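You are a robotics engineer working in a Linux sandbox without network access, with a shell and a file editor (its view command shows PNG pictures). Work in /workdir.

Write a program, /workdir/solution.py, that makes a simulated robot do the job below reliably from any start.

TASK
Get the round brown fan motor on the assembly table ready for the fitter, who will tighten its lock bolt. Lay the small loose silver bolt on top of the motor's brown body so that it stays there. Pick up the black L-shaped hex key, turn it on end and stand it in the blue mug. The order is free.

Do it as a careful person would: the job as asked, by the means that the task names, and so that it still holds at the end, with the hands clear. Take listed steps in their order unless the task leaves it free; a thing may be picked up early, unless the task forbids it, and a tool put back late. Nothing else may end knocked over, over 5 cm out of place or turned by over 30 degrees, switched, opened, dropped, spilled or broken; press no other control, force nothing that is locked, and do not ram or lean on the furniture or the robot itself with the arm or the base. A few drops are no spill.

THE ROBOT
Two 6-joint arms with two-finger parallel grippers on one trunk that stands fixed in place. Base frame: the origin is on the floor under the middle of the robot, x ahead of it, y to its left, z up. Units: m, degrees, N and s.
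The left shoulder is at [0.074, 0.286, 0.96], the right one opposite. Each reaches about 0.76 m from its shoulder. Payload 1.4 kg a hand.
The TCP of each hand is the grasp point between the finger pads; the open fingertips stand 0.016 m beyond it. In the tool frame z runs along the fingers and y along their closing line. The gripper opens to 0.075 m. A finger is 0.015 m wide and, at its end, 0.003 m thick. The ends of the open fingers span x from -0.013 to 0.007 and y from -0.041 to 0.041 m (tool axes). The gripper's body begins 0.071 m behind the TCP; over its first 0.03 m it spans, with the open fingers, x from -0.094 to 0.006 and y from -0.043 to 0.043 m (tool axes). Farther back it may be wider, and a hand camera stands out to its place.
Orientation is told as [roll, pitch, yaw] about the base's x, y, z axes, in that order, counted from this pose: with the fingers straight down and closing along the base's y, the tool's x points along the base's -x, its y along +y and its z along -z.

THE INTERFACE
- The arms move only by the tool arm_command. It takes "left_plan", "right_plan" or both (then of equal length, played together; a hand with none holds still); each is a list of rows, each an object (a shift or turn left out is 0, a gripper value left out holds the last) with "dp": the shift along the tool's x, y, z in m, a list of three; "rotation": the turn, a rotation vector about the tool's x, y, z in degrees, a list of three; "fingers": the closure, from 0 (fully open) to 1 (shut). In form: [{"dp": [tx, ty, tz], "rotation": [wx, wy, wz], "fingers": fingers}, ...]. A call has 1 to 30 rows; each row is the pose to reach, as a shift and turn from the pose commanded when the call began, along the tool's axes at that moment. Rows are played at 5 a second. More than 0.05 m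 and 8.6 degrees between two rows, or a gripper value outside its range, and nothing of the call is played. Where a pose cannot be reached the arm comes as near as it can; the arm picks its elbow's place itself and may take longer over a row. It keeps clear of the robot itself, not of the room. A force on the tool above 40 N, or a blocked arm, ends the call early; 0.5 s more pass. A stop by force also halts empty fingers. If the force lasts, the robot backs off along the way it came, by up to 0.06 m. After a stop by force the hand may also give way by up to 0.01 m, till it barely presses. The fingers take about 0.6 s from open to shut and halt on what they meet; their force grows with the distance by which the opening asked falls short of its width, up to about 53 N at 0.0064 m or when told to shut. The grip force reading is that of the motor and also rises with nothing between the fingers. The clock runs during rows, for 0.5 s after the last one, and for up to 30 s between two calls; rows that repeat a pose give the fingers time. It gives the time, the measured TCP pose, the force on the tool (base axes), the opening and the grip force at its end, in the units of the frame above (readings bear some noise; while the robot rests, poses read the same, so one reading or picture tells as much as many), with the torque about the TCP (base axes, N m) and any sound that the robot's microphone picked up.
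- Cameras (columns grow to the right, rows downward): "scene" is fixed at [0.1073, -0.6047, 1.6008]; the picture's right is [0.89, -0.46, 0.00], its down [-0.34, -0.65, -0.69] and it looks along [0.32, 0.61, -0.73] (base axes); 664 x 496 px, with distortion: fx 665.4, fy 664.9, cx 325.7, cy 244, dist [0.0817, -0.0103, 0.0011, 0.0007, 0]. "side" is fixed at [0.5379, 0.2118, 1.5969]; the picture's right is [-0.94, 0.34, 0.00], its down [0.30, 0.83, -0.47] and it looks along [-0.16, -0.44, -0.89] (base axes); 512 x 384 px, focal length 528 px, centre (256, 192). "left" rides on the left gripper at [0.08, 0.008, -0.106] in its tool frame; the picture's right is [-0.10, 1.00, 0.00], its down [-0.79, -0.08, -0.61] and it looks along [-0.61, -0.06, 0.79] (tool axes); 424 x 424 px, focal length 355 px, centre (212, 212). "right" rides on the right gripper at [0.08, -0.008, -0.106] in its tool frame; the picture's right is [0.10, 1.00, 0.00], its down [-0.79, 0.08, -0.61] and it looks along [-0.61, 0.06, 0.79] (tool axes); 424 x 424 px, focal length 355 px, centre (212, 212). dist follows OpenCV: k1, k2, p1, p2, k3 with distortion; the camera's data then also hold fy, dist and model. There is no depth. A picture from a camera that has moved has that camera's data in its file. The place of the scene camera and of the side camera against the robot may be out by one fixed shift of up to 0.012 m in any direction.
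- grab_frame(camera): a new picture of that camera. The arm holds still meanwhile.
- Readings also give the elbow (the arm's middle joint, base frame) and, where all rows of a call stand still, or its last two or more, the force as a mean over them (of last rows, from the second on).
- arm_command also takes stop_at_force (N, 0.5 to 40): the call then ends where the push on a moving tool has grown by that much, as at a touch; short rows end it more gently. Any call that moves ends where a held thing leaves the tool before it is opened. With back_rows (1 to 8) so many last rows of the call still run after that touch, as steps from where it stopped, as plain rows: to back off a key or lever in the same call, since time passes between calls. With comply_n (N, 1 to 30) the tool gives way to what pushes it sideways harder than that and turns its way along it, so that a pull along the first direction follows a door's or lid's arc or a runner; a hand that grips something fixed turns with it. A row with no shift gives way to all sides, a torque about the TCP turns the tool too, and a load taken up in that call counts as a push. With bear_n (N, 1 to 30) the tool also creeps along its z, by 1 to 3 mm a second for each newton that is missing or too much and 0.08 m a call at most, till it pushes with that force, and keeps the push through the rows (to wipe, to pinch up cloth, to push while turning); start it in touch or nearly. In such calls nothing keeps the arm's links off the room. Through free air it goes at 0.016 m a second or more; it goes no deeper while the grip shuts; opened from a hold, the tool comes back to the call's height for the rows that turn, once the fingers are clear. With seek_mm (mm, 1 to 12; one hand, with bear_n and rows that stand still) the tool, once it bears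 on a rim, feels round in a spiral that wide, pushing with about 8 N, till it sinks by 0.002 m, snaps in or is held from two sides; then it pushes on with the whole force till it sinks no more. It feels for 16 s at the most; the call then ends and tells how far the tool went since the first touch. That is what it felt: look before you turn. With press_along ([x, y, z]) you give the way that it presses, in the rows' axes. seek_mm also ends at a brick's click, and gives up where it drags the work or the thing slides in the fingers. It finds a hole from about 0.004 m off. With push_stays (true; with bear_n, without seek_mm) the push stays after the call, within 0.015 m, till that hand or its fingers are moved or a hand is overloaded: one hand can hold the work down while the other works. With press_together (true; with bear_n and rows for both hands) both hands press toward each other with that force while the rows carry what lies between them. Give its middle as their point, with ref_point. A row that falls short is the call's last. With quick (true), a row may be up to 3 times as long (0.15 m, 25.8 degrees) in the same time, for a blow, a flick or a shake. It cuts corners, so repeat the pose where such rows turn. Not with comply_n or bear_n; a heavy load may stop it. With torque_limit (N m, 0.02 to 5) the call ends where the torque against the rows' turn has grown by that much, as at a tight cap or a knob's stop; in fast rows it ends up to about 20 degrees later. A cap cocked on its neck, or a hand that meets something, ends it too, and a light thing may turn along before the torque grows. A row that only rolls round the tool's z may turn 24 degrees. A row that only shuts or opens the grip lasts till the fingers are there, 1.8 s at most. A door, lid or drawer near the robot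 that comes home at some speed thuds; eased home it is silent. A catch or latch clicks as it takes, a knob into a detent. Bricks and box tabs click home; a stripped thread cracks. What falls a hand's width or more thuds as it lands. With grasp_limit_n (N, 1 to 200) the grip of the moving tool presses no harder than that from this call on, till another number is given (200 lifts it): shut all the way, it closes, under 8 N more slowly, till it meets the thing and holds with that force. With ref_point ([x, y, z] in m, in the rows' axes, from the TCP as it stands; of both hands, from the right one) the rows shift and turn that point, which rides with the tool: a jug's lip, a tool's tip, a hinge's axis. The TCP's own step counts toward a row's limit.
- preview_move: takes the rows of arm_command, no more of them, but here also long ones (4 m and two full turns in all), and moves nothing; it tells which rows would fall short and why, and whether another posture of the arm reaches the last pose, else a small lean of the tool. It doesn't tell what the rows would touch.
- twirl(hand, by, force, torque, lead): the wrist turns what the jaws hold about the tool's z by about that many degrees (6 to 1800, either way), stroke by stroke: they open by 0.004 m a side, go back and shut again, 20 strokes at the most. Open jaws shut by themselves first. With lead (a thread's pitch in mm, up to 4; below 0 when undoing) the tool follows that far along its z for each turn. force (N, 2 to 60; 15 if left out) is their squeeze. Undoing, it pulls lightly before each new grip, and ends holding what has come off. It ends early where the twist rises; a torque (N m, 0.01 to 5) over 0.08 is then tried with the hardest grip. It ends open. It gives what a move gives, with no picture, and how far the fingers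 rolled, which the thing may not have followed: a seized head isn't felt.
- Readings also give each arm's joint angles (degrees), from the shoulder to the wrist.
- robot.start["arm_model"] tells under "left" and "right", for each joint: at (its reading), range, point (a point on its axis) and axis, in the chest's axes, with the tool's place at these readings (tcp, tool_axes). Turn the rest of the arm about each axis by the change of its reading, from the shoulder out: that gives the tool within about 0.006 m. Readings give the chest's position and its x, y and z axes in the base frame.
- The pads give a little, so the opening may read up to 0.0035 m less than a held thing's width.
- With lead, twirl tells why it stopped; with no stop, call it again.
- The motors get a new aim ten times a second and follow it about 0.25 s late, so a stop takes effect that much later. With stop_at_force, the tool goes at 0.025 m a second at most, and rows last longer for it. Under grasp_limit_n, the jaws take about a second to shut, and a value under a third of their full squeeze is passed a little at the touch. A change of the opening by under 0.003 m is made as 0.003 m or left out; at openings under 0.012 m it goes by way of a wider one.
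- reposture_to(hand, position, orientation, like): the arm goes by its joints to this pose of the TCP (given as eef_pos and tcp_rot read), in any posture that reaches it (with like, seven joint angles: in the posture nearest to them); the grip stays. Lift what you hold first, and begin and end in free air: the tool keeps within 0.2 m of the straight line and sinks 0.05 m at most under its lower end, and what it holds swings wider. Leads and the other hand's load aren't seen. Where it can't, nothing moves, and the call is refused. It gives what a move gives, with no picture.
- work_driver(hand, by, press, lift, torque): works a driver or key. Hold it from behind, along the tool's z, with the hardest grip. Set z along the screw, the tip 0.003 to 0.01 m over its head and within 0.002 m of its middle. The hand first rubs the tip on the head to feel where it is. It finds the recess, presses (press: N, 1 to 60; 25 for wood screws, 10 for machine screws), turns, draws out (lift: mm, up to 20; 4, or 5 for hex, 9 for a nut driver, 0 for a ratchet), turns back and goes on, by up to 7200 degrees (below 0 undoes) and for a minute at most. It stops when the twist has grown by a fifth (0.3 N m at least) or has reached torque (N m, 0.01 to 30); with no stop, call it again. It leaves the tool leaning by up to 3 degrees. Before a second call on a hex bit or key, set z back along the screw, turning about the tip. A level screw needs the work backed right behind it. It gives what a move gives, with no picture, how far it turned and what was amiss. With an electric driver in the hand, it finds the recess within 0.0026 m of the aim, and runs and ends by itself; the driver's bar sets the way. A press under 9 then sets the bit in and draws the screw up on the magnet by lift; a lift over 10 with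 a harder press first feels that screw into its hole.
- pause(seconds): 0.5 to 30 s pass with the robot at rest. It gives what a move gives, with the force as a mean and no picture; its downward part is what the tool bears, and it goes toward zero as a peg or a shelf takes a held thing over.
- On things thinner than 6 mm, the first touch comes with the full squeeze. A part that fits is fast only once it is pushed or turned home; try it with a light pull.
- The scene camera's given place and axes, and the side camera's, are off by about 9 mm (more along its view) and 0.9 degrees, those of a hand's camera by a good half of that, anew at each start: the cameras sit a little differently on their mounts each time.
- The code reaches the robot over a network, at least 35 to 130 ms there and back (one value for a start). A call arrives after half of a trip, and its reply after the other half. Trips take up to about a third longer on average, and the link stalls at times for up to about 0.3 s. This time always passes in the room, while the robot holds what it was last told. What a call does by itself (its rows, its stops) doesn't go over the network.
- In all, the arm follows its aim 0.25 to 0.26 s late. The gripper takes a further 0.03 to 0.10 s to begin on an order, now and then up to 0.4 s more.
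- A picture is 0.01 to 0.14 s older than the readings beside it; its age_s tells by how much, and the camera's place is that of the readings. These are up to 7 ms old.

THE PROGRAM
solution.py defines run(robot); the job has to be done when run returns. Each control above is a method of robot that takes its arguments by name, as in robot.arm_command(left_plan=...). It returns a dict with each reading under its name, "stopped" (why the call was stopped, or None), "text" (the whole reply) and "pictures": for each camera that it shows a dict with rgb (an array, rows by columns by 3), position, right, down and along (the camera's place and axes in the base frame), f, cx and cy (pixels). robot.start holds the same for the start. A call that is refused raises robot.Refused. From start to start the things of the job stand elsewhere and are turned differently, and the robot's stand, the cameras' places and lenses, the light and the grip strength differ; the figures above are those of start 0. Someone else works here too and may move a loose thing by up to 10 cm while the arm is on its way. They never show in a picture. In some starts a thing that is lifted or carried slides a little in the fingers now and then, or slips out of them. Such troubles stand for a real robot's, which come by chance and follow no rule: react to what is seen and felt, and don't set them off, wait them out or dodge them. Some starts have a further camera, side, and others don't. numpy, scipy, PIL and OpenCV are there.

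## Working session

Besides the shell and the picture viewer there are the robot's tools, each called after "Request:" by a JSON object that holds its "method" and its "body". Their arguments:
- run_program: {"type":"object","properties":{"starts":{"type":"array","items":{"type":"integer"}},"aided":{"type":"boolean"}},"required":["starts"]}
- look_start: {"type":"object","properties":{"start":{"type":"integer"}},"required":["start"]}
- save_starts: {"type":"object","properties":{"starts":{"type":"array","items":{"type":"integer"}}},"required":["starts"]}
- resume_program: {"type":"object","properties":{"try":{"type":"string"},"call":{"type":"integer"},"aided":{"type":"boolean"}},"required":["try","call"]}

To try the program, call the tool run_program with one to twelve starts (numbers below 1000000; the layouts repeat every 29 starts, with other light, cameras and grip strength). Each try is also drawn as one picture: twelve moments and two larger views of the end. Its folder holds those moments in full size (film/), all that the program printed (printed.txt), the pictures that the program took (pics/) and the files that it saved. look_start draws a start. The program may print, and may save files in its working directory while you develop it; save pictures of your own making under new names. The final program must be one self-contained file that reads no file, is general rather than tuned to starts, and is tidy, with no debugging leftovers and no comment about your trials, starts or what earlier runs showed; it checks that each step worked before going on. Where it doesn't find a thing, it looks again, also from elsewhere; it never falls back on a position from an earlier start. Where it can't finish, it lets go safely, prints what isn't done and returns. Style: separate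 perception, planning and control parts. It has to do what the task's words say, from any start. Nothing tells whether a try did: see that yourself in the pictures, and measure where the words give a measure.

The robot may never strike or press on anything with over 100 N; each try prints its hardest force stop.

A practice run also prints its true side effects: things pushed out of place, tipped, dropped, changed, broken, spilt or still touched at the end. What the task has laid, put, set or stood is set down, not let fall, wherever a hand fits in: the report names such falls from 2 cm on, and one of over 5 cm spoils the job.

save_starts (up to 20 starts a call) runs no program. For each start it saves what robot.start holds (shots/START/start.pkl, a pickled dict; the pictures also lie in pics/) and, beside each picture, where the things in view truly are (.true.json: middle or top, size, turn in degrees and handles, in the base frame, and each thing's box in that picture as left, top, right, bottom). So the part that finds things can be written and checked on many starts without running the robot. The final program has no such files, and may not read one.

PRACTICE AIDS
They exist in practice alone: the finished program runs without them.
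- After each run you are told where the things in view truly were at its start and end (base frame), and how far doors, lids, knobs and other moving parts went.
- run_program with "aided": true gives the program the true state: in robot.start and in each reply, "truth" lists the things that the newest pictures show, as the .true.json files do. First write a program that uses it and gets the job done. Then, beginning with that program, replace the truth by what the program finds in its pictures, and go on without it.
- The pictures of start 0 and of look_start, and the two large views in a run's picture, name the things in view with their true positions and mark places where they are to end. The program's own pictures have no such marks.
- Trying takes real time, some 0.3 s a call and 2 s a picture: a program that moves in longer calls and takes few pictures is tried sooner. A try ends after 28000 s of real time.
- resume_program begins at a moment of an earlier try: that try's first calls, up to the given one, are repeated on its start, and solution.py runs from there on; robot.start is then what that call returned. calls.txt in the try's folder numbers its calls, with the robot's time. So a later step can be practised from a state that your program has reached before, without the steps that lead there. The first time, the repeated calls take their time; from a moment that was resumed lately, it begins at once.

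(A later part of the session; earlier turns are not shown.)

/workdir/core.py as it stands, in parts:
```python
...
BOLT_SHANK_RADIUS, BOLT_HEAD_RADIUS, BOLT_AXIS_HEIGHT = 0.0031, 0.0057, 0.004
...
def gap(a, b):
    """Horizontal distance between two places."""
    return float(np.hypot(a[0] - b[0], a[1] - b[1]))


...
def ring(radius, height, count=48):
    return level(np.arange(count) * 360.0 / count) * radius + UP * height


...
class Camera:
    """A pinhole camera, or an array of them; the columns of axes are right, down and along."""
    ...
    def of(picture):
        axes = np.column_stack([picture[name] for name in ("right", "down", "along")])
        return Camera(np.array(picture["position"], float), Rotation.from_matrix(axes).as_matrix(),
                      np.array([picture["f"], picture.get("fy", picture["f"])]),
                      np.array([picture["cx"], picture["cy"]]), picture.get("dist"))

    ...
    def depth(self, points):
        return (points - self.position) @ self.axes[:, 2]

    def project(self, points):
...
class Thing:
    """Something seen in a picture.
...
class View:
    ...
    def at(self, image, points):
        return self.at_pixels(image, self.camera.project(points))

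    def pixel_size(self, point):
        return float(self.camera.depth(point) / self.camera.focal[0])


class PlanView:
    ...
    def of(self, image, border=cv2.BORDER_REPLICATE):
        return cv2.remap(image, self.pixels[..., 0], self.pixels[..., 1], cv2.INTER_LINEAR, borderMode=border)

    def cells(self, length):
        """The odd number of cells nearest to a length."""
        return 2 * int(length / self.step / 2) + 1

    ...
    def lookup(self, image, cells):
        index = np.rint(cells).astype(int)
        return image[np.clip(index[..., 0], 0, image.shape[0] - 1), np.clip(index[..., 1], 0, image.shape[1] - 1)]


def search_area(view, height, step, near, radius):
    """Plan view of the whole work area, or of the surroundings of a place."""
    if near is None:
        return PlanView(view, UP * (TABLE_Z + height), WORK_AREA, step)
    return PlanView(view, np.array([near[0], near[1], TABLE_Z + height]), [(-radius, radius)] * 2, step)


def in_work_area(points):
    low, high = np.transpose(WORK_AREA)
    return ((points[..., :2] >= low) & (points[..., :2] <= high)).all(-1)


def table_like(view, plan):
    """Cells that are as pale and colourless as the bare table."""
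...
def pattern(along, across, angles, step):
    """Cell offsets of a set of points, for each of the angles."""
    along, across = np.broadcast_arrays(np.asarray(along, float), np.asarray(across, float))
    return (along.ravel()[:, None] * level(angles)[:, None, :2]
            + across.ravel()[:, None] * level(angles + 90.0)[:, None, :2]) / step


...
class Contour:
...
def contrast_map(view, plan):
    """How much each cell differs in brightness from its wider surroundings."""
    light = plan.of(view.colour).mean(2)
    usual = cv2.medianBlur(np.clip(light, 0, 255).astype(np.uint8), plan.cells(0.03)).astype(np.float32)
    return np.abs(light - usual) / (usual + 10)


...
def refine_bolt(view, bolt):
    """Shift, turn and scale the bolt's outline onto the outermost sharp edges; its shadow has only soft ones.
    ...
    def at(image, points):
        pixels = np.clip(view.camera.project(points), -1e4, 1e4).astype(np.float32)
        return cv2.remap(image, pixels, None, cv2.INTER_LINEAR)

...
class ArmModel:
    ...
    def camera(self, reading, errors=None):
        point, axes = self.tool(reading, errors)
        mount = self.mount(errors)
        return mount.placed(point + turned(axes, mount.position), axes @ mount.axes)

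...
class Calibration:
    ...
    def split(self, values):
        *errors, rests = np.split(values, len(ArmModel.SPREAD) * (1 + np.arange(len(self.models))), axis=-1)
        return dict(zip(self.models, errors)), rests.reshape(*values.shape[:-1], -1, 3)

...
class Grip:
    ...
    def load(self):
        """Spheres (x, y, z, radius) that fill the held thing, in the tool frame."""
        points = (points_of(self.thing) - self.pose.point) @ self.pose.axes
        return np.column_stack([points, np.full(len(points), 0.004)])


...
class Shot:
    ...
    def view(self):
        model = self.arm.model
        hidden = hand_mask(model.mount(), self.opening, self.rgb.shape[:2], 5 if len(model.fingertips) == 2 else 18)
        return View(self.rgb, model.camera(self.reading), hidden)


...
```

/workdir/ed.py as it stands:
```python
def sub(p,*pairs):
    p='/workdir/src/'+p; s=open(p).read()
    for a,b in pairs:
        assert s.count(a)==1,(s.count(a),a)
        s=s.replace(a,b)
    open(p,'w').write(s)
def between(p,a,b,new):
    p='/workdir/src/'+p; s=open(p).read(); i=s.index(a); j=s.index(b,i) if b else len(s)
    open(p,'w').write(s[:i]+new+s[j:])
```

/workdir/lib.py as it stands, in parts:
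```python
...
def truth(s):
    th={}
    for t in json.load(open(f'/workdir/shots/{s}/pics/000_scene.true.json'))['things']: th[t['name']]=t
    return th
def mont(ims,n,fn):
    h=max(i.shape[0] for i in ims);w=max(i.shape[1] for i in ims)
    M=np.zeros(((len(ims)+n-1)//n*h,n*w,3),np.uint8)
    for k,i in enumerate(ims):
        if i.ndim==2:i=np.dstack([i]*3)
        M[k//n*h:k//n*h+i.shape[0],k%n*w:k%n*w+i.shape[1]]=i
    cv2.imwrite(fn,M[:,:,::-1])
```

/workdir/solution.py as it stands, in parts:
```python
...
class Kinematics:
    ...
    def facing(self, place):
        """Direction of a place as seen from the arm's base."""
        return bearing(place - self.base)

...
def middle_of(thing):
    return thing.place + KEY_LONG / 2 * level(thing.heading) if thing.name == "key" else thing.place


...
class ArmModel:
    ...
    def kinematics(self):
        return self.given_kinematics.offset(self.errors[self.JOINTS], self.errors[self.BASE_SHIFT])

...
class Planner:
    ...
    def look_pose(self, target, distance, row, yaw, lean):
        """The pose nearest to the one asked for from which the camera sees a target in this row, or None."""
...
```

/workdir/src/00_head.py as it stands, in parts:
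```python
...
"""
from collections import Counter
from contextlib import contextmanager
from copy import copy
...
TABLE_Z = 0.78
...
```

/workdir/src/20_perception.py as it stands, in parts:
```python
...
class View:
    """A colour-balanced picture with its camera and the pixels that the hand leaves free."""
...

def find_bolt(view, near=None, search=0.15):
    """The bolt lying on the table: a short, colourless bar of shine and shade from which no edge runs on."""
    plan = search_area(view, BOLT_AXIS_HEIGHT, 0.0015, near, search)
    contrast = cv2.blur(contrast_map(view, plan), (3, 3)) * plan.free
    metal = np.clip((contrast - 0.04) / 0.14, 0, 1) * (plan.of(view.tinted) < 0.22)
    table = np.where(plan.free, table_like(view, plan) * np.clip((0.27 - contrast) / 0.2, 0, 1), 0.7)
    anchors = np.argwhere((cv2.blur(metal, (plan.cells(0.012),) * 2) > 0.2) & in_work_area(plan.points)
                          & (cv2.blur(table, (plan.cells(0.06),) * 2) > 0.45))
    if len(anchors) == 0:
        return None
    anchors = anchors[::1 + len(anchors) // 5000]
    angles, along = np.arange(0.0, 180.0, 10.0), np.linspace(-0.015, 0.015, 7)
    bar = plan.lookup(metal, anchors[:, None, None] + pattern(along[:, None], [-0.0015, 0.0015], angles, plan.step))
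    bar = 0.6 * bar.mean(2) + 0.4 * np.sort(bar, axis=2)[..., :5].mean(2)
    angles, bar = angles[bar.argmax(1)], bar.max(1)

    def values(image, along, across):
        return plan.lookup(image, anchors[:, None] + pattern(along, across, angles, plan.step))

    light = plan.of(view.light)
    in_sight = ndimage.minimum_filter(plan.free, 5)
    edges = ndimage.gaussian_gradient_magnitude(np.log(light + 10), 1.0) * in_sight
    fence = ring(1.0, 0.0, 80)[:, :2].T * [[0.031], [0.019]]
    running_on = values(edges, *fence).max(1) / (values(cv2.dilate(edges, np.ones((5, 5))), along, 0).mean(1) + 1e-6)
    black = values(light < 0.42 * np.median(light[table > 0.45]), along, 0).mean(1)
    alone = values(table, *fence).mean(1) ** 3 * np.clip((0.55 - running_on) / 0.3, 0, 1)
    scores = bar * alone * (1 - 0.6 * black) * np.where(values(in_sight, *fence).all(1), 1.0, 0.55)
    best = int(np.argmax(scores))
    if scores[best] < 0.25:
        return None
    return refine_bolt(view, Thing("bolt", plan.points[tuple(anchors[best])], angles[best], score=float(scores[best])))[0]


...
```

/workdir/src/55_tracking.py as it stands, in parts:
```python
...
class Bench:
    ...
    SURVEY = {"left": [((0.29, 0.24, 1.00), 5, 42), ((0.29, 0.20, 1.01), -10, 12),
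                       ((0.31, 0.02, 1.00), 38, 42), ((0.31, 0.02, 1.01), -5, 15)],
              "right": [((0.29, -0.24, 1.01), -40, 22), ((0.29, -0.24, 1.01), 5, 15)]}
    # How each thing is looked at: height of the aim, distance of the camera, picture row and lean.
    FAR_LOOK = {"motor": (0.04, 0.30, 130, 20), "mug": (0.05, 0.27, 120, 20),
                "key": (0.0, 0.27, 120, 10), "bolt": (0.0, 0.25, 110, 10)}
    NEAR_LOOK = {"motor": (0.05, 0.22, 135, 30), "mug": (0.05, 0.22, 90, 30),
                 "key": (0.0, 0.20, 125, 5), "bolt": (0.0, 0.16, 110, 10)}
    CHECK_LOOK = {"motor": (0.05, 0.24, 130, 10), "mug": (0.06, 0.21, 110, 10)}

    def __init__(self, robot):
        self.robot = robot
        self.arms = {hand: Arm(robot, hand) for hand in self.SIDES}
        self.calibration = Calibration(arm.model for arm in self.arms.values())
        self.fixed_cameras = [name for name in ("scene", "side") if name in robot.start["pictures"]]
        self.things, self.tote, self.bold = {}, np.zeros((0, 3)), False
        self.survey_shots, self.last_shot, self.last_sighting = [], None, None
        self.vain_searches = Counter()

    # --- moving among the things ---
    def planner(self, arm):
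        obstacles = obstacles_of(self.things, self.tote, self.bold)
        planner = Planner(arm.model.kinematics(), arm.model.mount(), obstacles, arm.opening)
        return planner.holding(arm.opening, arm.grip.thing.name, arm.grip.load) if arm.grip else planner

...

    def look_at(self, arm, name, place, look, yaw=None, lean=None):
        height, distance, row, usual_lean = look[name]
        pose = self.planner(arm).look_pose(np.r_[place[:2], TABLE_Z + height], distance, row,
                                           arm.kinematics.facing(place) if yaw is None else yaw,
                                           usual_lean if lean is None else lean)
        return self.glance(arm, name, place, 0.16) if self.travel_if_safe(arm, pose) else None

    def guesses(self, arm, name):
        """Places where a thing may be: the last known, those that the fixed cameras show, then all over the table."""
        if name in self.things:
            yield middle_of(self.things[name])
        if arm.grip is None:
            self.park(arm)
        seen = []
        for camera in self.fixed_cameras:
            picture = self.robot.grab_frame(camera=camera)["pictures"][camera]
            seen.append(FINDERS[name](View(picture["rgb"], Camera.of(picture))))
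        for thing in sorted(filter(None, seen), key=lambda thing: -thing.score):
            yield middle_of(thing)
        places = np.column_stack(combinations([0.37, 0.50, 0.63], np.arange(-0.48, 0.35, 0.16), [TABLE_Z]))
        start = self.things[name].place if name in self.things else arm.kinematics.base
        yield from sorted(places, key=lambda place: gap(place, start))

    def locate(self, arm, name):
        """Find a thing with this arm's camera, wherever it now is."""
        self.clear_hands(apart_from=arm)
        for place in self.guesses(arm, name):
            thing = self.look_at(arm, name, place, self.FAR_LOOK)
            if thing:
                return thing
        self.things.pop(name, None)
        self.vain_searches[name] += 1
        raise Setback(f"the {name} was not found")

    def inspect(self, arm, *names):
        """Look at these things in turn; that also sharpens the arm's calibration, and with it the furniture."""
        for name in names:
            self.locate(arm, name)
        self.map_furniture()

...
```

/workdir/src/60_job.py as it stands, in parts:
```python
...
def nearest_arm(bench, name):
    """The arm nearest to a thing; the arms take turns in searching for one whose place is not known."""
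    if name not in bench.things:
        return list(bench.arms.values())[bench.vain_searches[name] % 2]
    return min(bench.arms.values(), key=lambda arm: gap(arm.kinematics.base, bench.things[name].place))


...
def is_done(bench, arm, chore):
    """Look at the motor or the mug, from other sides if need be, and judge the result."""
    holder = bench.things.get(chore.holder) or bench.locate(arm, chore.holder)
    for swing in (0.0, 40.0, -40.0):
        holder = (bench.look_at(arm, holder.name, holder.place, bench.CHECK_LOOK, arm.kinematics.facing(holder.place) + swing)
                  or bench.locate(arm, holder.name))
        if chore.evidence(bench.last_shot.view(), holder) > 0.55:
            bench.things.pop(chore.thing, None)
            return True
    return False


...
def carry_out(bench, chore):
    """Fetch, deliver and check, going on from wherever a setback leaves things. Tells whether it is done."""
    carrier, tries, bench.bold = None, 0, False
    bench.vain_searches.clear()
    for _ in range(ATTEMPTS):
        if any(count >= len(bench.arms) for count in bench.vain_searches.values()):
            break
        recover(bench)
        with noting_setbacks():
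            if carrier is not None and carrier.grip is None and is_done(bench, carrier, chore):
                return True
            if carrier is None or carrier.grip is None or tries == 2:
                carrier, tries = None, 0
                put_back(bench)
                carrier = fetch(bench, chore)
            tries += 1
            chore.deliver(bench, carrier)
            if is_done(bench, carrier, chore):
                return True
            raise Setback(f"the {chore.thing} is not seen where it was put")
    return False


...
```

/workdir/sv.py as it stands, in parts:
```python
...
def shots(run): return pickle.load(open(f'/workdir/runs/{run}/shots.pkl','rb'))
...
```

View /workdir/view/a.png

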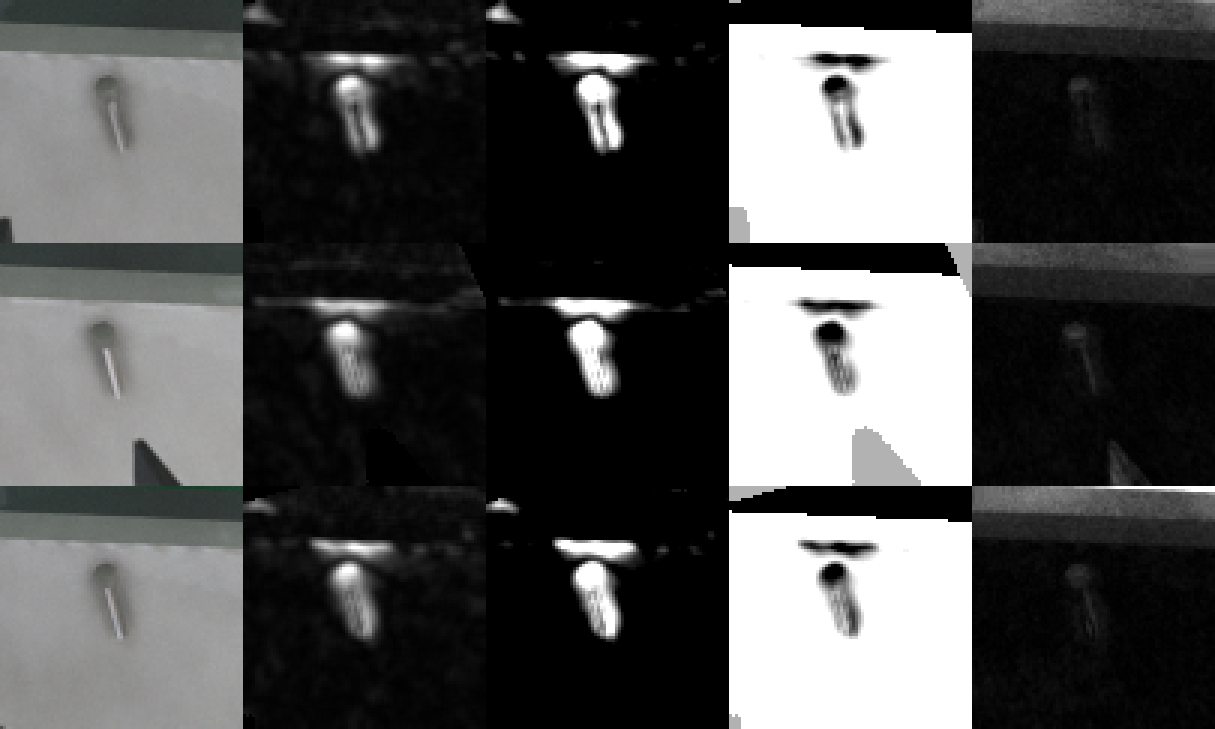

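```bash
cd /workdir && cat > bset.py <<'EOF'
"bolt finder test set: (tag, view-maker args, true place or None)"
import glob,pickle,os,lib,sv
from core import *
def items():
    out=[]
    for r in sorted(glob.glob('runs/01[2-9]_start*')+glob.glob('runs/02[0-9]_start*')):
        if not os.path.exists(r+'/shots.pkl'): continue
        S=sv.shots(r[5:]); tag=r.split('start')[1]
        first=next((d['truth']['bolt'][0] for d in S if 'bolt' in d.get('truth',{})),None)
        if first is None: continue
        k=0
        for j,d in enumerate(S):
            if d['opening']<.07 or d.get('confirm'): continue
            T=d['truth'].get('bolt',(first,))[0]
            if d['name']=='survey': 
                if int(tag)%3==0 or tag=='309': out.append((f'{tag}s{j}','survey',d,first))
            elif d['name']=='bolt': out.append((f'{tag}:{d["i"]}','bolt',d,T))
            elif tag=='266' and j%3==0 or (j+int(tag))%7==0: out.append((f'{tag}:{d["i"]}','other',d,T))
    return out
if __name__=='__main__':
    I=items(); pickle.dump(I,open('bset.pkl','wb')); print(Counter(i[1] for i in I))
EOF
python3 bset.py; cat > bt.py <<'EOF'
import pickle,sys,sv,lib,core
from core import *
from multiprocessing import Pool
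I=pickle.load(open('bset.pkl','rb'))
def cands(view,near,search):
    plan = search_area(view, BOLT_AXIS_HEIGHT, 0.0015, near, search)
    contrast = cv2.blur(contrast_map(view, plan), (3, 3)) * plan.free
    metal = np.clip((contrast - 0.04) / 0.14, 0, 1) * (plan.of(view.tinted) < 0.22)
    table = np.where(plan.free, table_like(view, plan) * np.clip((0.27 - contrast) / 0.2, 0, 1), 0.7)
    anchors = np.argwhere((cv2.blur(metal, (plan.cells(0.012),) * 2) > 0.2) & in_work_area(plan.points) & (cv2.blur(table, (plan.cells(0.06),) * 2) > 0.35))
    if len(anchors) == 0: return None
    anchors = anchors[::1 + len(anchors) // 5000]
    angles, along = np.arange(0.0, 180.0, 10.0), np.linspace(-0.015, 0.015, 7)
    bar = plan.lookup(metal, anchors[:, None, None] + pattern(along[:, None], [-0.0015, 0.0015], angles, plan.step))
    bar = 0.6 * bar.mean(2) + 0.4 * np.sort(bar, axis=2)[..., :5].mean(2)
    angles, bar = angles[bar.argmax(1)], bar.max(1)
    values=lambda image, along, across: plan.lookup(image, anchors[:, None] + pattern(along, across, angles, plan.step))
    light = plan.of(view.light); in_sight = ndimage.minimum_filter(plan.free, 5)
    edges = ndimage.gaussian_gradient_magnitude(np.log(light + 10), 1.0) * in_sight
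    own=values(cv2.dilate(edges, np.ones((5, 5))), along, 0).mean(1) + 1e-6
    black = values(light < 0.42 * np.median(light[table > 0.45]), along, 0).mean(1)
    sc=[]
    for size in ((.031,.019),(.027,.016),(.024,.013)):
        fence = ring(1.0, 0.0, 80)[:, :2].T * np.array(size)[:,None]
        alone = values(table, *fence).mean(1) ** 3 * np.clip((0.55 - values(edges, *fence).max(1)/own) / 0.3, 0, 1)
        sc.append(bar * alone * (1 - 0.6 * black) * np.where(values(in_sight, *fence).all(1), 1.0, 0.55))
    return plan.points[anchors[:,0],anchors[:,1]],angles,np.array(sc),bar*(1-.6*black)
def one(k):
    tag,kind,d,T=I[k]; v=sv.view(d); near=d['near'] if kind!='survey' else None
    c=cands(v,near,.16); R=dict(tag=tag,kind=kind,k=k,vis=bool(T[2]<.8 and v.at(v.free,T+ring(.025,0,8)).min()>.99 and (near is None or np.abs(T-near)[:2].max()<.13)),dist=float(v.camera.depth(T)))
    if c is None: return R
    P,A,S,B=c; tr=np.linalg.norm((P-T)[:,:2],axis=1)<(.06 if kind=='survey' else .035)
    if T[2]>.8: tr=np.linalg.norm((P-T)[:,:2],axis=1)<.0
    for n,m in(('T',tr),('F',~tr)):
        if m.any():
            s=S[:,m]; b=np.argmax(s.max(0)+.05*B[m]); fit=refine_bolt(v,Thing('bolt',P[m][b],A[m][b]))[1] if s.max()>.1 or n=='T' else 0
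            R[n]=(s.max(1),fit,P[m][b],B[m][b])
    return R
if __name__=='__main__':
    with Pool(2) as p: R=p.map(one,range(len(I)),8)
    pickle.dump(R,open('bt.pkl','wb'))
EOF
time OMP_NUM_THREADS=1 python3 bt.py; cat > bt2.py <<'EOF'
import pickle,numpy as np
R=pickle.load(open('bt.pkl','rb'))
for kind in('bolt','survey','other'):
    V=[r for r in R if r['kind']==kind and r['vis'] and 'T' in r]; print(kind,'true',len(V),'missing',sum(r['vis'] and 'T' not in r for r in R if r['kind']==kind))
    if V:
      for j,f in enumerate((lambda s:s[0],lambda s:s[:2].max(),lambda s:s.max())): print('  fences',j+1,np.percentile([f(r['T'][0]) for r in V],[0,2,5,10,25,50]).round(2))
      print('  fit',np.percentile([r['T'][1] for r in V],[0,2,5,10,25,50]).round(2))
    F=[r for r in R if r['kind']==kind and 'F' in r]
    for j,f in enumerate((lambda s:s[0],lambda s:s[:2].max(),lambda s:s.max())): print('  false',j+1,[(r['tag'],round(float(f(r['F'][0])),2),round(float(r['F'][1]),2)) for r in sorted(F,key=lambda r:-f(r['F'][0]))[:5]])
    print('  false fit',[(r['tag'],round(float(r['F'][0].max()),2),round(float(r['F'][1]),2)) for r in sorted(F,key=lambda r:-r['F'][1])[:5]])
print([(r['tag'],r['T'][0].round(2).tolist(),round(float(r['T'][1]),2)) for r in R if r['tag'].startswith('309') and r['vis'] and 'T' in r][:12])
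EOF
python3 bt2.py
```

```text
Counter({'bolt': 279, 'other': 253, 'survey': 252})
bolt true 210 missing 0
  fences 1 [0.09 0.17 0.32 0.7  0.98 1.  ]
  fences 2 [0.11 0.19 0.39 0.7  0.98 1.  ]
  fences 3 [0.11 0.19 0.39 0.7  0.98 1.  ]
  fit [0.34 0.4  0.45 0.47 0.53 0.58]
  false 1 [('309:113', 0.32, 0.44), ('187:106', 0.24, 0.34), ('174:95', 0.21, 0.29), ('309:220', 0.2, 0.35), ('309:266', 0.18, 0.34)]
  false 2 [('309:113', 0.32, 0.44), ('187:106', 0.24, 0.34), ('174:95', 0.21, 0.29), ('309:220', 0.2, 0.35), ('309:266', 0.18, 0.34)]
  false 3 [('309:113', 0.32, 0.44), ('187:106', 0.24, 0.34), ('174:95', 0.21, 0.29), ('309:220', 0.2, 0.35), ('309:266', 0.18, 0.34)]
  false fit [('309:113', 0.32, 0.44), ('309:220', 0.2, 0.35), ('309:159', 0.14, 0.34), ('309:266', 0.18, 0.34), ('187:106', 0.24, 0.34)]
survey true 70 missing 0
  fences 1 [0.   0.   0.35 0.43 0.9  1.  ]
  fences 2 [0.   0.03 0.39 0.54 0.91 1.  ]
  fences 3 [0.   0.03 0.39 0.54 0.91 1.  ]
  fit [0.48 0.52 0.56 0.58 0.62 0.68]
  false 1 [('180s5', 0.99, 0.7), ('267s5', 0.97, 0.66), ('183s0', 0.69, 0.62), ('303s0', 0.68, 0.47), ('216s2', 0.52, 0.66)]
  false 2 [('180s5', 0.99, 0.7), ('267s5', 0.97, 0.66), ('183s0', 0.9, 0.62), ('303s0', 0.7, 0.47), ('267s0', 0.59, 0.44)]
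  false 3 [('180s5', 0.99, 0.7), ('267s5', 0.97, 0.66), ('183s0', 0.9, 0.62), ('120s0', 0.8, 0.41), ('303s0', 0.7, 0.47)]
  false fit [('180s5', 0.99, 0.7), ('165s3', 0.12, 0.7), ('285s3', 0.33, 0.68), ('267s5', 0.97, 0.66), ('216s2', 0.52, 0.66)]
other true 5 missing 0
  fences 1 [0.19 0.19 0.2  0.2  0.23 0.99]
  fences 2 [0.19 0.19 0.2  0.2  0.23 0.99]
  fences 3 [0.19 0.19 0.2  0.2  0.23 0.99]
  fit [0.43 0.44 0.47 0.51 0.62 0.7 ]
  false 1 [('266:199', 0.75, 0.52), ('266:382', 0.44, 0.37), ('184:89', 0.33, 0.27), ('266:702', 0.32, 0.24), ('158:27', 0.3, 0.33)]
  false 2 [('266:199', 0.77, 0.52), ('266:382', 0.6, 0.37), ('184:89', 0.33, 0.27), ('158:27', 0.33, 0.33), ('266:702', 0.33, 0.24)]
  false 3 [('266:199', 0.79, 0.52), ('266:382', 0.6, 0.37), ('266:637', 0.4, 0.3), ('267:18', 0.34, 0.36), ('184:89', 0.33, 0.27)]
  false fit [('167:94', 0.19, 0.7), ('167:67', 0.29, 0.62), ('187:26', 0.14, 0.53), ('266:199', 0.79, 0.52), ('238:135', 0.21, 0.45)]
[('309s5', [0.35, 0.49, 0.4], 0.57), ('309:68', [0.28, 0.29, 0.0], 0.46), ('309:75', [0.15, 0.23, 0.0], 0.57), ('309:77', [0.3, 0.34, 0.12], 0.56), ('309:79', [0.3, 0.56, 0.23], 0.56), ('309:81', [0.43, 0.3, 0.0], 0.52), ('309:123', [0.5, 0.46, 0.14], 0.59), ('309:125', [0.16, 0.1, 0.04], 0.54), ('309:127', [0.35, 0.37, 0.11], 0.53), ('309:129', [0.38, 0.36, 0.0], 0.52), ('309:171', [0.54, 0.0, 0.0], 0.51), ('309:177', [0.33, 0.36, 0.05], 0.47)]
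real	1m48.173s
user	3m14.835s
sys	0m3.807s
```

```bash
cd /workdir && cat > bt3.py <<'EOF'
import pickle,sv,lib
from core import *
I=pickle.load(open('bset.pkl','rb')); R=pickle.load(open('bt.pkl','rb'))
def crop(r,n):
    d=I[r['k']][2]; v=sv.view(d); P=r[n][2]; u=v.camera.project(P); S=int(.09/v.pixel_size(P))
    im=cv2.resize(cv2.getRectSubPix(d['rgb'],(S,S),tuple(map(float,u))),(150,150),interpolation=cv2.INTER_CUBIC)
    cv2.putText(im,f"{r['tag']} {n}",(2,12),0,.45,(255,255,0),1); cv2.putText(im,f"{r[n][0][0]:.2f} f{r[n][1]:.2f} b{r[n][3]:.2f}",(2,145),0,.42,(255,0,0),1); return im
T=sorted([r for r in R if r['vis'] and 'T' in r and not r['tag'].startswith('309')],key=lambda r:r['T'][0][0])[:18]
F=sorted([r for r in R if 'F' in r],key=lambda r:-r['F'][0][0]-r['F'][1])[:27]
lib.mont([crop(r,'T') for r in T]+[crop(r,'F') for r in F],9,'view/a.png')
EOF
python3 bt3.py
```

```text
(no output)
```

View /workdir/view/a.png

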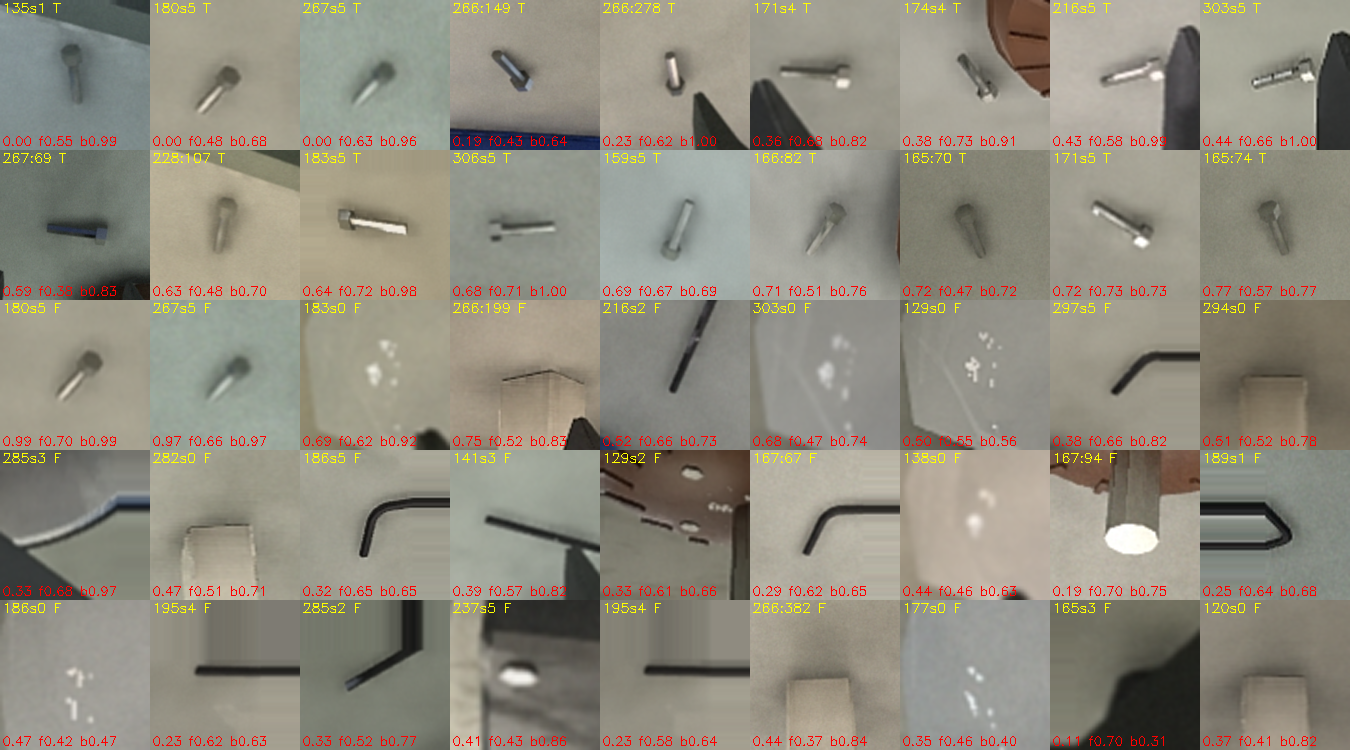

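```bash
cd /workdir && python3 - <<'EOF'
s=open('bt.py').read()
a=s.index("    sc=[]\n"); b=s.index("    return plan.points[anchors")
new='''    sc=[]
    fence = ring(1.0, 0.0, 80)[:, :2].T * np.array([[.031],[.019]])
    rest = bar * (1 - 0.6 * black) * np.where(values(in_sight, *fence).all(1), 1.0, 0.55)
    tb=values(table, *fence)
    sc.append(rest * tb.mean(1) ** 3 * np.clip((0.55 - values(edges, *fence).max(1)/own) / 0.3, 0, 1))
    lg=np.log(light+10)
    slopes=[ndimage.gaussian_filter(lg,1.0,order=o)*in_sight for o in((1,0),(0,1))]
    out=ring(1.0,0.0,80)[:,:2].T
    for inner,outer,keep in VAR:
        run=[]
        for g in np.linspace(0,1,4):
            f=out*(np.array(inner)[:,None]*(1-g)+np.array(outer)[:,None]*g)
            run.append(values(cv2.dilate(edges,np.ones((3,3))),*f))
        running=np.min(run,axis=0).max(1)/own
        t=np.sort(tb,axis=1)[:,keep:].mean(1)
        sc.append(rest*t**3*np.clip((0.6-running)/0.3,0,1))
'''
s=s[:a]+new+s[b:]
s=s.replace("def cands","VAR=[((.024,.012),(.036,.024),16),((.026,.014),(.044,.032),16),((.026,.014),(.044,.032),24),((.028,.016),(.040,.028),20)]\ndef cands")
s=s.replace("fit=refine_bolt(v,Thing('bolt',P[m][b],A[m][b]))[1] if s.max()>.1 or n=='T' else 0","fit=0").replace("(.06 if kind","(.09 if kind")
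open('bt.py','w').write(s)
EOF
time OMP_NUM_THREADS=1 python3 bt.py; cat > bt2.py <<'EOF'
import pickle,numpy as np
R=pickle.load(open('bt.pkl','rb')); N=len(next(r for r in R if 'T' in r)['T'][0])
for j in range(N):
    print('variant',j)
    for kind in('bolt','survey','other'):
        V=[r for r in R if r['kind']==kind and r['vis'] and 'T' in r]; F=[r for r in R if r['kind']==kind and 'F' in r]
        print('  ',kind,np.percentile([r['T'][0][j] for r in V],[0,2,5,10,25]).round(2),'false',' '.join(f"{r['tag']}={r['F'][0][j]:.2f}" for r in sorted(F,key=lambda r:-r['F'][0][j])[:5]),sum(r['F'][0][j]>.5 for r in F))
    print('   309',[round(float(r['T'][0][j]),2) for r in R if r['tag'].startswith('309') and r['vis'] and 'T' in r][:12])
EOF
python3 bt2.py
```

```text
variant 0
   bolt [0.09 0.17 0.32 0.7  0.98] false 309:113=0.32 187:106=0.24 174:95=0.21 309:220=0.20 309:266=0.18 0
   survey [0.   0.35 0.4  0.68 0.91] false 183s0=0.69 303s0=0.68 216s2=0.52 294s0=0.51 129s0=0.50 5
   other [0.19 0.19 0.2  0.2  0.23] false 266:199=0.75 266:382=0.44 184:89=0.33 266:702=0.32 158:27=0.30 1
   309 [0.35, 0.28, 0.15, 0.3, 0.3, 0.43, 0.5, 0.16, 0.35, 0.38, 0.54, 0.33]
variant 1
   bolt [0.5  0.59 0.73 0.86 0.99] false 174:95=0.70 232:64=0.66 174:116=0.65 187:106=0.64 309:113=0.47 4
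   survey [0.46 0.51 0.65 0.88 0.96] false 183s0=0.91 237s5=0.87 180s3=0.86 198s3=0.83 129s2=0.83 26
   other [0.33 0.35 0.37 0.42 0.55] false 167:94=0.97 266:637=0.95 266:382=0.91 266:705=0.90 225:93=0.89 18
   309 [0.88, 0.74, 0.71, 0.86, 0.97, 0.52, 0.9, 0.64, 0.73, 0.5, 0.97, 0.83]
variant 2
   bolt [0.52 0.7  0.77 0.87 0.99] false 187:133=0.84 187:106=0.71 174:95=0.70 187:124=0.67 232:64=0.66 8
   survey [0.51 0.59 0.76 0.9  0.97] false 129s2=1.00 282s3=0.99 198s1=0.98 198s1=0.96 198s3=0.93 63
   other [0.73 0.75 0.78 0.83 1.  ] false 167:94=0.97 266:637=0.95 266:382=0.91 266:115=0.88 266:705=0.88 41
   309 [0.99, 0.76, 0.74, 0.86, 0.98, 0.52, 0.89, 0.78, 0.87, 0.75, 0.98, 0.77]
variant 3
   bolt [0.55 0.71 0.77 0.87 1.  ] false 187:133=0.84 187:106=0.71 174:95=0.70 187:124=0.67 232:64=0.66 11
   survey [0.55 0.6  0.76 0.9  0.98] false 198s3=1.00 198s3=1.00 282s3=1.00 129s2=1.00 198s1=0.98 65
   other [0.73 0.75 0.78 0.83 1.  ] false 167:94=0.97 266:637=0.95 266:382=0.91 266:115=0.88 266:705=0.88 42
   309 [0.99, 0.76, 0.76, 0.89, 0.98, 0.55, 0.92, 0.79, 0.87, 0.75, 1.0, 0.77]
variant 4
   bolt [0.55 0.69 0.79 0.86 0.99] false 187:133=0.84 187:106=0.71 174:95=0.70 232:64=0.66 174:116=0.65 8
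   survey [0.54 0.57 0.71 0.89 0.97] false 282s3=1.00 129s2=1.00 198s1=0.98 198s1=0.91 237s5=0.87 27
   other [0.55 0.58 0.63 0.7  0.93] false 266:637=0.95 266:382=0.86 266:199=0.83 167:94=0.78 225:93=0.74 16
   309 [0.98, 0.82, 0.79, 0.9, 0.98, 0.55, 0.95, 0.79, 0.81, 0.72, 1.0, 0.91]
real	1m12.718s
user	2m13.653s
sys	0m3.653s
```

```bash
cd /workdir && python3 - <<'EOF'
s=open('bt.py').read()
a=s.index("    lg=np.log"); b=s.index("    return plan.points[anchors")
new='''    for length,gain,least,reach in VAR:
        border = cv2.morphologyEx(cv2.dilate(edges, np.ones((5, 1))), cv2.MORPH_OPEN, np.ones((1, plan.cells(length))))
        border = cv2.dilate(border, np.ones((1, 15)))
        e2=np.maximum(edges-gain*border,0)
        off=cv2.dilate(border,np.ones((reach+3,1)),anchor=(0,3))>least
        own2=values(cv2.dilate(e2, np.ones((5, 5))), along, 0).mean(1) + 1e-6
        running=np.maximum(values(e2,*fence).max(1),.004)/own2
        sc.append(rest*values(np.maximum(table,.95*off),*fence).mean(1)**3*np.clip((0.55-running)/0.3,0,1))
'''
s=s[:a]+new+s[b:]
import re
s=re.sub(r"VAR=.*","VAR=[(.06,1.5,.02,10),(.06,2.0,.02,10),(.11,2.0,.02,10),(.11,2.0,.012,12)]",s)
s=s.replace("* 2) > 0.35))","* 2) > 0.45))")
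open('bt.py','w').write(s)
EOF
time OMP_NUM_THREADS=1 python3 bt.py; python3 bt2.py
```

```text
variant 0
   bolt [0.09 0.17 0.32 0.7  0.98] false 309:113=0.32 187:106=0.24 174:95=0.21 309:220=0.20 309:266=0.18 0
   survey [0.   0.35 0.4  0.68 0.91] false 183s0=0.69 303s0=0.68 216s2=0.52 294s0=0.51 129s0=0.50 5
   other [0.19 0.19 0.2  0.2  0.23] false 266:199=0.75 266:382=0.44 184:89=0.33 266:702=0.32 158:27=0.30 1
   309 [0.35, 0.28, 0.15, 0.3, 0.3, 0.43, 0.5, 0.16, 0.35, 0.38, 0.54, 0.33]
variant 1
   bolt [0.52 0.7  0.79 0.86 0.98] false 309:115=0.99 309:270=0.98 309:163=0.94 309:222=0.85 309:242=0.83 7
   survey [0.38 0.4  0.55 0.72 0.94] false 171s0=0.99 237s1=0.99 237s1=0.99 189s5=0.97 198s0=0.92 50
   other [0.24 0.24 0.24 0.24 0.25] false 181:23=0.99 266:49=0.99 266:22=0.97 237:20=0.91 189:18=0.90 19
   309 [0.97, 0.82, 0.81, 0.87, 0.95, 0.52, 0.93, 0.75, 0.85, 0.53, 0.88, 0.88]
variant 2
   bolt [0.52 0.71 0.79 0.86 0.98] false 309:115=0.99 309:270=0.98 309:163=0.96 309:204=0.94 309:242=0.93 7
   survey [0.38 0.4  0.55 0.72 0.94] false 171s0=0.99 237s1=0.99 195s2=0.94 120s0=0.93 303s0=0.93 61
   other [0.25 0.25 0.25 0.25 0.26] false 181:23=0.99 266:49=0.99 266:22=0.97 237:20=0.91 189:18=0.90 25
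   309 [0.97, 0.82, 0.81, 0.87, 0.95, 0.52, 0.93, 0.75, 0.85, 0.53, 0.88, 0.88]
variant 3
   bolt [0.52 0.71 0.79 0.86 0.98] false 309:113=0.47 309:147=0.44 309:107=0.36 309:254=0.35 309:220=0.33 0
   survey [0.37 0.4  0.55 0.72 0.93] false 303s0=0.77 183s0=0.69 294s0=0.65 282s0=0.59 129s0=0.56 9
   other [0.22 0.22 0.23 0.23 0.26] false 266:199=0.82 266:637=0.57 308:99=0.49 266:382=0.49 266:753=0.42 2
   309 [0.97, 0.82, 0.81, 0.87, 0.95, 0.52, 0.93, 0.75, 0.85, 0.53, 0.88, 0.88]
variant 4
   bolt [0.53 0.71 0.8  0.86 0.98] false 309:147=0.48 309:113=0.47 309:107=0.47 309:254=0.45 309:220=0.33 0
   survey [0.37 0.4  0.55 0.72 0.93] false 303s0=0.77 183s0=0.69 294s0=0.65 282s0=0.59 129s0=0.56 9
   other [0.22 0.22 0.23 0.23 0.26] false 266:199=0.82 266:637=0.57 308:99=0.51 266:382=0.49 266:494=0.46 3
   309 [0.97, 0.82, 0.81, 0.87, 0.95, 0.53, 0.93, 0.75, 0.85, 0.53, 0.88, 0.88]
real	0m58.316s
user	1m45.287s
sys	0m3.503s
```

```bash
cd /workdir && cat > e.py <<'EOF'
from ed import *
sub('20_perception.py',
('''def find_bolt(view, near=None, search=0.15):
''','''def split_off_brink(plan, edges):
    """The edges without the table's own long one, and the strip of cells along and just beyond that."""
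    brink = cv2.morphologyEx(cv2.dilate(edges, np.ones((5, 1))), cv2.MORPH_OPEN, np.ones((1, plan.cells(0.11))))
    brink = cv2.dilate(brink, np.ones((1, 15)))
    return np.maximum(edges - 2 * brink, 0), cv2.dilate(brink, np.ones((13, 1)), anchor=(0, 3)) > 0.02


def find_bolt(view, near=None, search=0.15):
'''),
('''    edges = ndimage.gaussian_gradient_magnitude(np.log(light + 10), 1.0) * in_sight
''','''    edges, brink = split_off_brink(plan, ndimage.gaussian_gradient_magnitude(np.log(light + 10), 1.0) * in_sight)
'''),
('''    running_on = values(edges, *fence).max(1) / (values(cv2.dilate(edges, np.ones((5, 5))), along, 0).mean(1) + 1e-6)
''','''    own_edges = values(cv2.dilate(edges, np.ones((5, 5))), along, 0).mean(1)
    running_on = values(edges, *fence).max(1, initial=0.004) / (own_edges + 1e-6)
'''),
('''    alone = values(table, *fence).mean(1) ** 3 *''','''    alone = values(np.maximum(table, 0.95 * brink), *fence).mean(1) ** 3 *'''))
EOF
python3 e.py && python3 build.py dev && cat > bt4.py <<'EOF'
import pickle,sv,lib,glob
from core import *
from multiprocessing import Pool
I=pickle.load(open('bset.pkl','rb'))
def one(k):
    tag,kind,d,T=I[k]
    if kind!='bolt' or T[2]>.8: return None
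    v=sv.view(d); near=d['near']
    if not(v.at(v.free,T+ring(.025,0,8)).min()>.99 and np.abs(T-near)[:2].max()<.13): return None
    t=find_bolt(v,near,.16)
    return (round(t.score,2),tag,round(gap(t.place,T)*1e3)) if t else (0,tag,-1)
def fixed(s):
    st=pickle.load(open(s+'/start.pkl','rb')); l=int(s.split('/')[1]); out=[]
    T=[np.array(t['centre']) for t in lib.truth(l) if t['name']=='mounting bolt' and 'centre' in t]
    for c in('scene','side'):
        if c in st['pictures'] and T:
            p=st['pictures'][c]; t=find_bolt(View(p['rgb'],Camera.of(p)))
            if t: out.append((gap(t.place,T[0])<.06,round(t.score,2),f'{l}{c[:2]}'))
    return out
if __name__=='__main__':
    with Pool(2) as p: R=sorted(filter(None,p.map(one,range(len(I)),8))); X=sum(p.map(fixed,glob.glob('shots/*')),[])
    print(len(R),R[:8],'far off',[r for r in R if r[2]>20])
    print('fixed true',sorted(x[1] for x in X if x[0])); print('fixed false',sorted((x[1:] for x in X if not x[0]),reverse=True)[:10])
EOF
OMP_NUM_THREADS=1 python3 bt4.py
```

```text
multiprocessing.pool.RemoteTraceback: 
"""
Traceback (most recent call last):
  File "/workdir/bt4.py", line 14, in fixed
    T=[np.array(t['centre']) for t in lib.truth(l) if t['name']=='mounting bolt' and 'centre' in t]
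                                                      ~^^^^^^^^
TypeError: string indices must be integers, not 'str'
"""

The above exception was the direct cause of the following exception:

Traceback (most recent call last):
  File "/workdir/bt4.py", line 21, in <module>
    with Pool(2) as p: R=sorted(filter(None,p.map(one,range(len(I)),8))); X=sum(p.map(fixed,glob.glob('shots/*')),[])
                                                                                ~~~~~^^^^^^^^^^^^^^^^^^^^^^^^^^^^
TypeError: string indices must be integers, not 'str'
```

```bash
cd /workdir && sed -i "s/T=\[np.array(t\['centre'\]) for t in lib.truth(l) if t\['name'\]=='mounting bolt' and 'centre' in t\]/T=[np.array(t['centre']) for n,t in lib.truth(l).items() if n=='mounting bolt' and 'centre' in t]/" bt4.py && OMP_NUM_THREADS=1 python3 bt4.py 2>&1 | tail -5
```

```text
210 [(0.52, '309:81', 4), (0.53, '309:129', 4), (0.53, '309:190', 4), (0.53, '309:236', 4), (0.7, '228:107', 4), (0.75, '309:125', 6), (0.76, '165:70', 7), (0.76, '166:82', 15)] far off [(0.85, '238:64', 21), (1.0, '174:116', 22), (1.0, '174:95', 23), (1.0, '198:158', 22), (1.0, '198:63', 22), (1.0, '232:64', 23), (1.0, '237:66', 21)]
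fixed true [0.43, 0.48, 0.57, 0.59, 0.59, 0.64, 0.64, 0.65, 0.67, 0.76, 0.79, 0.8, 0.81, 0.81, 0.83, 0.85, 0.87, 0.9, 0.91, 0.91, 0.91, 0.91, 0.93, 0.94, 0.94, 0.95, 0.95, 0.96, 0.97, 0.97, 0.98, 0.98, 0.98, 0.98, 0.98, 0.98, 0.99, 0.99, 0.99, 1.0, 1.0, 1.0, 1.0, 1.0, 1.0, 1.0, 1.0, 1.0, 1.0, 1.0, 1.0, 1.0, 1.0, 1.0, 1.0, 1.0, 1.0, 1.0, 1.0, 1.0, 1.0, 1.0, 1.0, 1.0, 1.0, 1.0, 1.0, 1.0, 1.0]
fixed false [(0.81, '3si'), (0.74, '1si'), (0.65, '29si'), (0.65, '14si'), (0.59, '13si'), (0.5, '58si'), (0.44, '3002si')]
```

```bash
cd /workdir && cat > e.py <<'EOF'
from ed import *
sub('00_head.py',("from collections import Counter\n",""))
sub('55_tracking.py',("        self.vain_searches = Counter()\n","        self.vain_searches = set()\n"),
("        self.vain_searches[name] += 1\n","        self.vain_searches.add((name, arm))\n"),
('''        """Places where a thing may be: the last known, those that the fixed cameras show, then all over the table."""
        if name in self.things:
            yield middle_of(self.things[name])
''','''        """Places where a thing may be, each with the side to look from.

        First comes the last known place, then what the fixed cameras show, then all of the table.
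        """
        if name in self.things:
            yield from ((middle_of(self.things[name]), swing) for swing in self.SWINGS)
'''),
('''            yield middle_of(thing)
        places''','''            yield from ((middle_of(thing), swing) for swing in self.SWINGS)
        places'''),
('''        yield from sorted(places, key=lambda place: gap(place, start))
''','''        yield from ((place, 0.0) for place in sorted(places, key=lambda place: gap(place, start)))
'''),
('''        for place in self.guesses(arm, name):
            thing = self.look_at(arm, name, place, self.FAR_LOOK)
''','''        for place, swing in self.guesses(arm, name):
            thing = self.look_at(arm, name, place, self.FAR_LOOK, arm.kinematics.facing(place) + swing)
'''),
('''    def inspect(self, arm, *names):''','''    def is_lost(self, name):
        """Whether both arms have searched for a thing in vain."""
        return name not in self.things and all((name, arm) in self.vain_searches for arm in self.arms.values())

    def inspect(self, arm, *names):'''),
('''"mug": (0.06, 0.21, 110, 10)}
''','''"mug": (0.06, 0.21, 110, 10)}
    SWINGS = (0.0, 40.0, -40.0)      # the sides to look from in turn, counted from the arm's own side
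'''),
('''    def look_at(self, arm, name, place, look, yaw=None, lean=None):
        height, distance, row, usual_lean = look[name]
        pose = self.planner(arm).look_pose(np.r_[place[:2], TABLE_Z + height], distance, row,
                                           arm.kinematics.facing(place) if yaw is None else yaw,
                                           usual_lean if lean is None else lean)
''','''    def look_at(self, arm, name, place, look, yaw, lean=None):
        height, distance, row, usual_lean = look[name]
        pose = self.planner(arm).look_pose(np.r_[place[:2], TABLE_Z + height], distance, row, yaw,
                                           usual_lean if lean is None else lean)
'''))
sub('60_job.py',('''    """The arm nearest to a thing; the arms take turns in searching for one whose place is not known."""
    if name not in bench.things:
        return list(bench.arms.values())[bench.vain_searches[name] % 2]
''','''    """The arm nearest to a thing or, if its place is not known, one that has not searched for it yet."""
    if name not in bench.things:
        return min(bench.arms.values(), key=lambda arm: (name, arm) in bench.vain_searches)
'''),
('''        if any(count >= len(bench.arms) for count in bench.vain_searches.values()):
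''','''        if bench.is_lost(chore.thing) or bench.is_lost(chore.holder):
'''),
('''    for swing in (0.0, 40.0, -40.0):
        holder = (bench.look_at(arm, holder.name, holder.place, bench.CHECK_LOOK, arm.kinematics.facing(holder.place) + swing)
                  or bench.locate(arm, holder.name))
''','''    for swing in bench.SWINGS:
        yaw = arm.kinematics.facing(holder.place) + swing
        holder = bench.look_at(arm, holder.name, holder.place, bench.CHECK_LOOK, yaw) or bench.locate(arm, holder.name)
'''))
EOF
python3 e.py && python3 build.py && awk 'length>120{print FILENAME":"FNR": "length}' src/[0-9]*.py | wc -l; awk 'length>120{print FILENAME":"FNR":"$0}' src/[0-9]*.py | sed 's#src/##'; cat > unused.py <<'EOF'
import ast,re,collections
s=open('solution.py').read(); t=ast.parse(s); c=collections.Counter(re.findall(r'[A-Za-z_]\w*',s))
names=set()
for n in ast.walk(t):
    if isinstance(n,(ast.FunctionDef,ast.ClassDef)): names.add(n.name)
    if isinstance(n,ast.Name) and isinstance(n.ctx,ast.Store): names.add(n.id)
    if isinstance(n,ast.Attribute) and isinstance(n.ctx,ast.Store): names.add(n.attr)
    if isinstance(n,ast.alias): names.add(n.asname or n.name)
print('once',[n for n in names if c[n]==1])
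for f in ast.walk(t):
    if isinstance(f,ast.FunctionDef):
        L={n.id for n in ast.walk(f) if isinstance(n,ast.Name) and isinstance(n.ctx,ast.Load)}
        S={n.id for n in ast.walk(f) if isinstance(n,ast.Name) and isinstance(n.ctx,ast.Store)}|{a.arg for a in f.args.args}
        if S-L-{'_','self'}: print(f.name,S-L-{'_','self'})
EOF
python3 unused.py
```

```text
27
10_geometry.py:148:        for pivot, rotation in zip(self.pivots[::-1], np.moveaxis(turn(angles[..., None] * self.directions), -3, 0)[::-1]):
20_perception.py:75:        other.camera = self.camera.placed(point + rotation @ (self.camera.position - point), rotation @ self.camera.axes)
20_perception.py:245:    shown = (view.at(silhouette(view, motor_body(place, 0.004)), points) > 0.99) & (points[:, 2] > place[2] + MOTOR_HEIGHT + 0.008)
20_perception.py:263:    """Shift and tilt the motor or the mug till its contours match the picture; its score is the share of them that do."""
20_perception.py:269:        reach, prior = max(reach / pixel, 2.5), np.diag(1 / np.array([0.05, 0.05, 0.008, tilt_spread, tilt_spread]) ** 2)
20_perception.py:270:        found = [(contour.points, contour.normals, *contour.search(view, reach)) for contour in contours_of(view, place)]
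20_perception.py:361:    plan = PlanView(view, corner, [(-0.022, length + 0.022), (-0.0063 - half_width, 0.0063 + half_width)], 0.0004, heading)
20_perception.py:368:    within, beyond = (plan.first > 0.009) & (plan.first < length - 0.006), np.abs(plan.first - length / 2) > length / 2 + 0.011
20_perception.py:381:    reach = plan.first[last - 5] + plan.step * (np.minimum(width[last - 5:last + 12] / np.median(width[used]), 1).sum() - 0.5)
20_perception.py:454:    return refine_bolt(view, Thing("bolt", plan.points[tuple(anchors[best])], angles[best], score=float(scores[best])))[0]
20_perception.py:498:                fits = (sharpness(pixels, normals) - sharpness(pixels + beyond * normals, normals)) @ weights / weights.sum()
20_perception.py:502:    rough = [best_near(bolt.place, bolt.heading + flip, 1.0, np.linspace(-0.005, 0.005, 15), np.linspace(-24.0, 24.0, 15),
30_calibration.py:126:                parts.append((np.linalg.norm(marks[0] - camera.position, axis=1, keepdims=True) / thing.distance - 1) / 0.015)
40_planning.py:45:        stores = things["post"].place[:2] + np.column_stack(combinations(np.arange(-0.18, 0.0, 0.04), np.arange(0.15, 0.4, 0.04)))
40_planning.py:52:        obstacles.append(Obstacle("tote", np.column_stack(combinations(xs, np.unique(tote_cells[:, 1]))), 0.025, TOTE_HEIGHT))
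40_planning.py:92:        return Planner(self.kinematics, self.mount, [each for each in self.obstacles if each.name != taken], opening, load)
40_planning.py:106:        clearance = np.min([(part.distance(centres[..., :len(own), :]) - own[:, 3]).min(-1) for part in ROBOT_BODY], axis=0)
40_planning.py:122:        return self.holding(grip.opening, grip.thing.name).rating_of_descent(pose or grip.pose, HOVER, touching=("table",))
40_planning.py:219:    return Pose.carrying(pinch_point(lean, REST_HEIGHT[thing.name]), place, planner.kinematics.unwound(yaw, place), lean)
40_planning.py:280:    yaws, tilts, backs = combinations(facing + np.arange(-90.0, 91.0, 10.0), np.arange(12.0, 25.0, 3.0), [0.0, 0.008, 0.016])
40_planning.py:319:    grips = [grip_across(planner, thing, thing.place + hold * level(heading), heading + swing, lean, cost + abs(lean - 5) / 150)
40_planning.py:321:    rated = [(grip, planner.rating_of_grip(grip)) for grip in grips + bolt_grips(planner, thing) * (thing.name == "bolt")]
40_planning.py:331:    xs, ys, headings = combinations(*(np.arange(low, high, 0.03) for low, high in WORK_AREA), np.arange(0.0, 360.0, 20.0))
40_planning.py:332:    spots = replace(grip.thing, place=np.column_stack([xs, ys, np.full(len(xs), grip.thing.place[2])]), heading=headings)
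40_planning.py:364:                             np.linalg.norm(poses.point - grip.pose.point, axis=1) + np.abs(poses.yaw - grip.pose.yaw) / 900
55_tracking.py:212:            elif gap(middle_of(thing), middle_of(before)) < 0.02 and (again or abs(arm.pose.yaw - plan(thing).yaw) < 65):
60_job.py:152:        return required(SEATS[arm.grip.thing.name](bench.planner(arm), seen, arm.grip), f"the {holder} is out of reach")[0]
once ['__getitem__']
```

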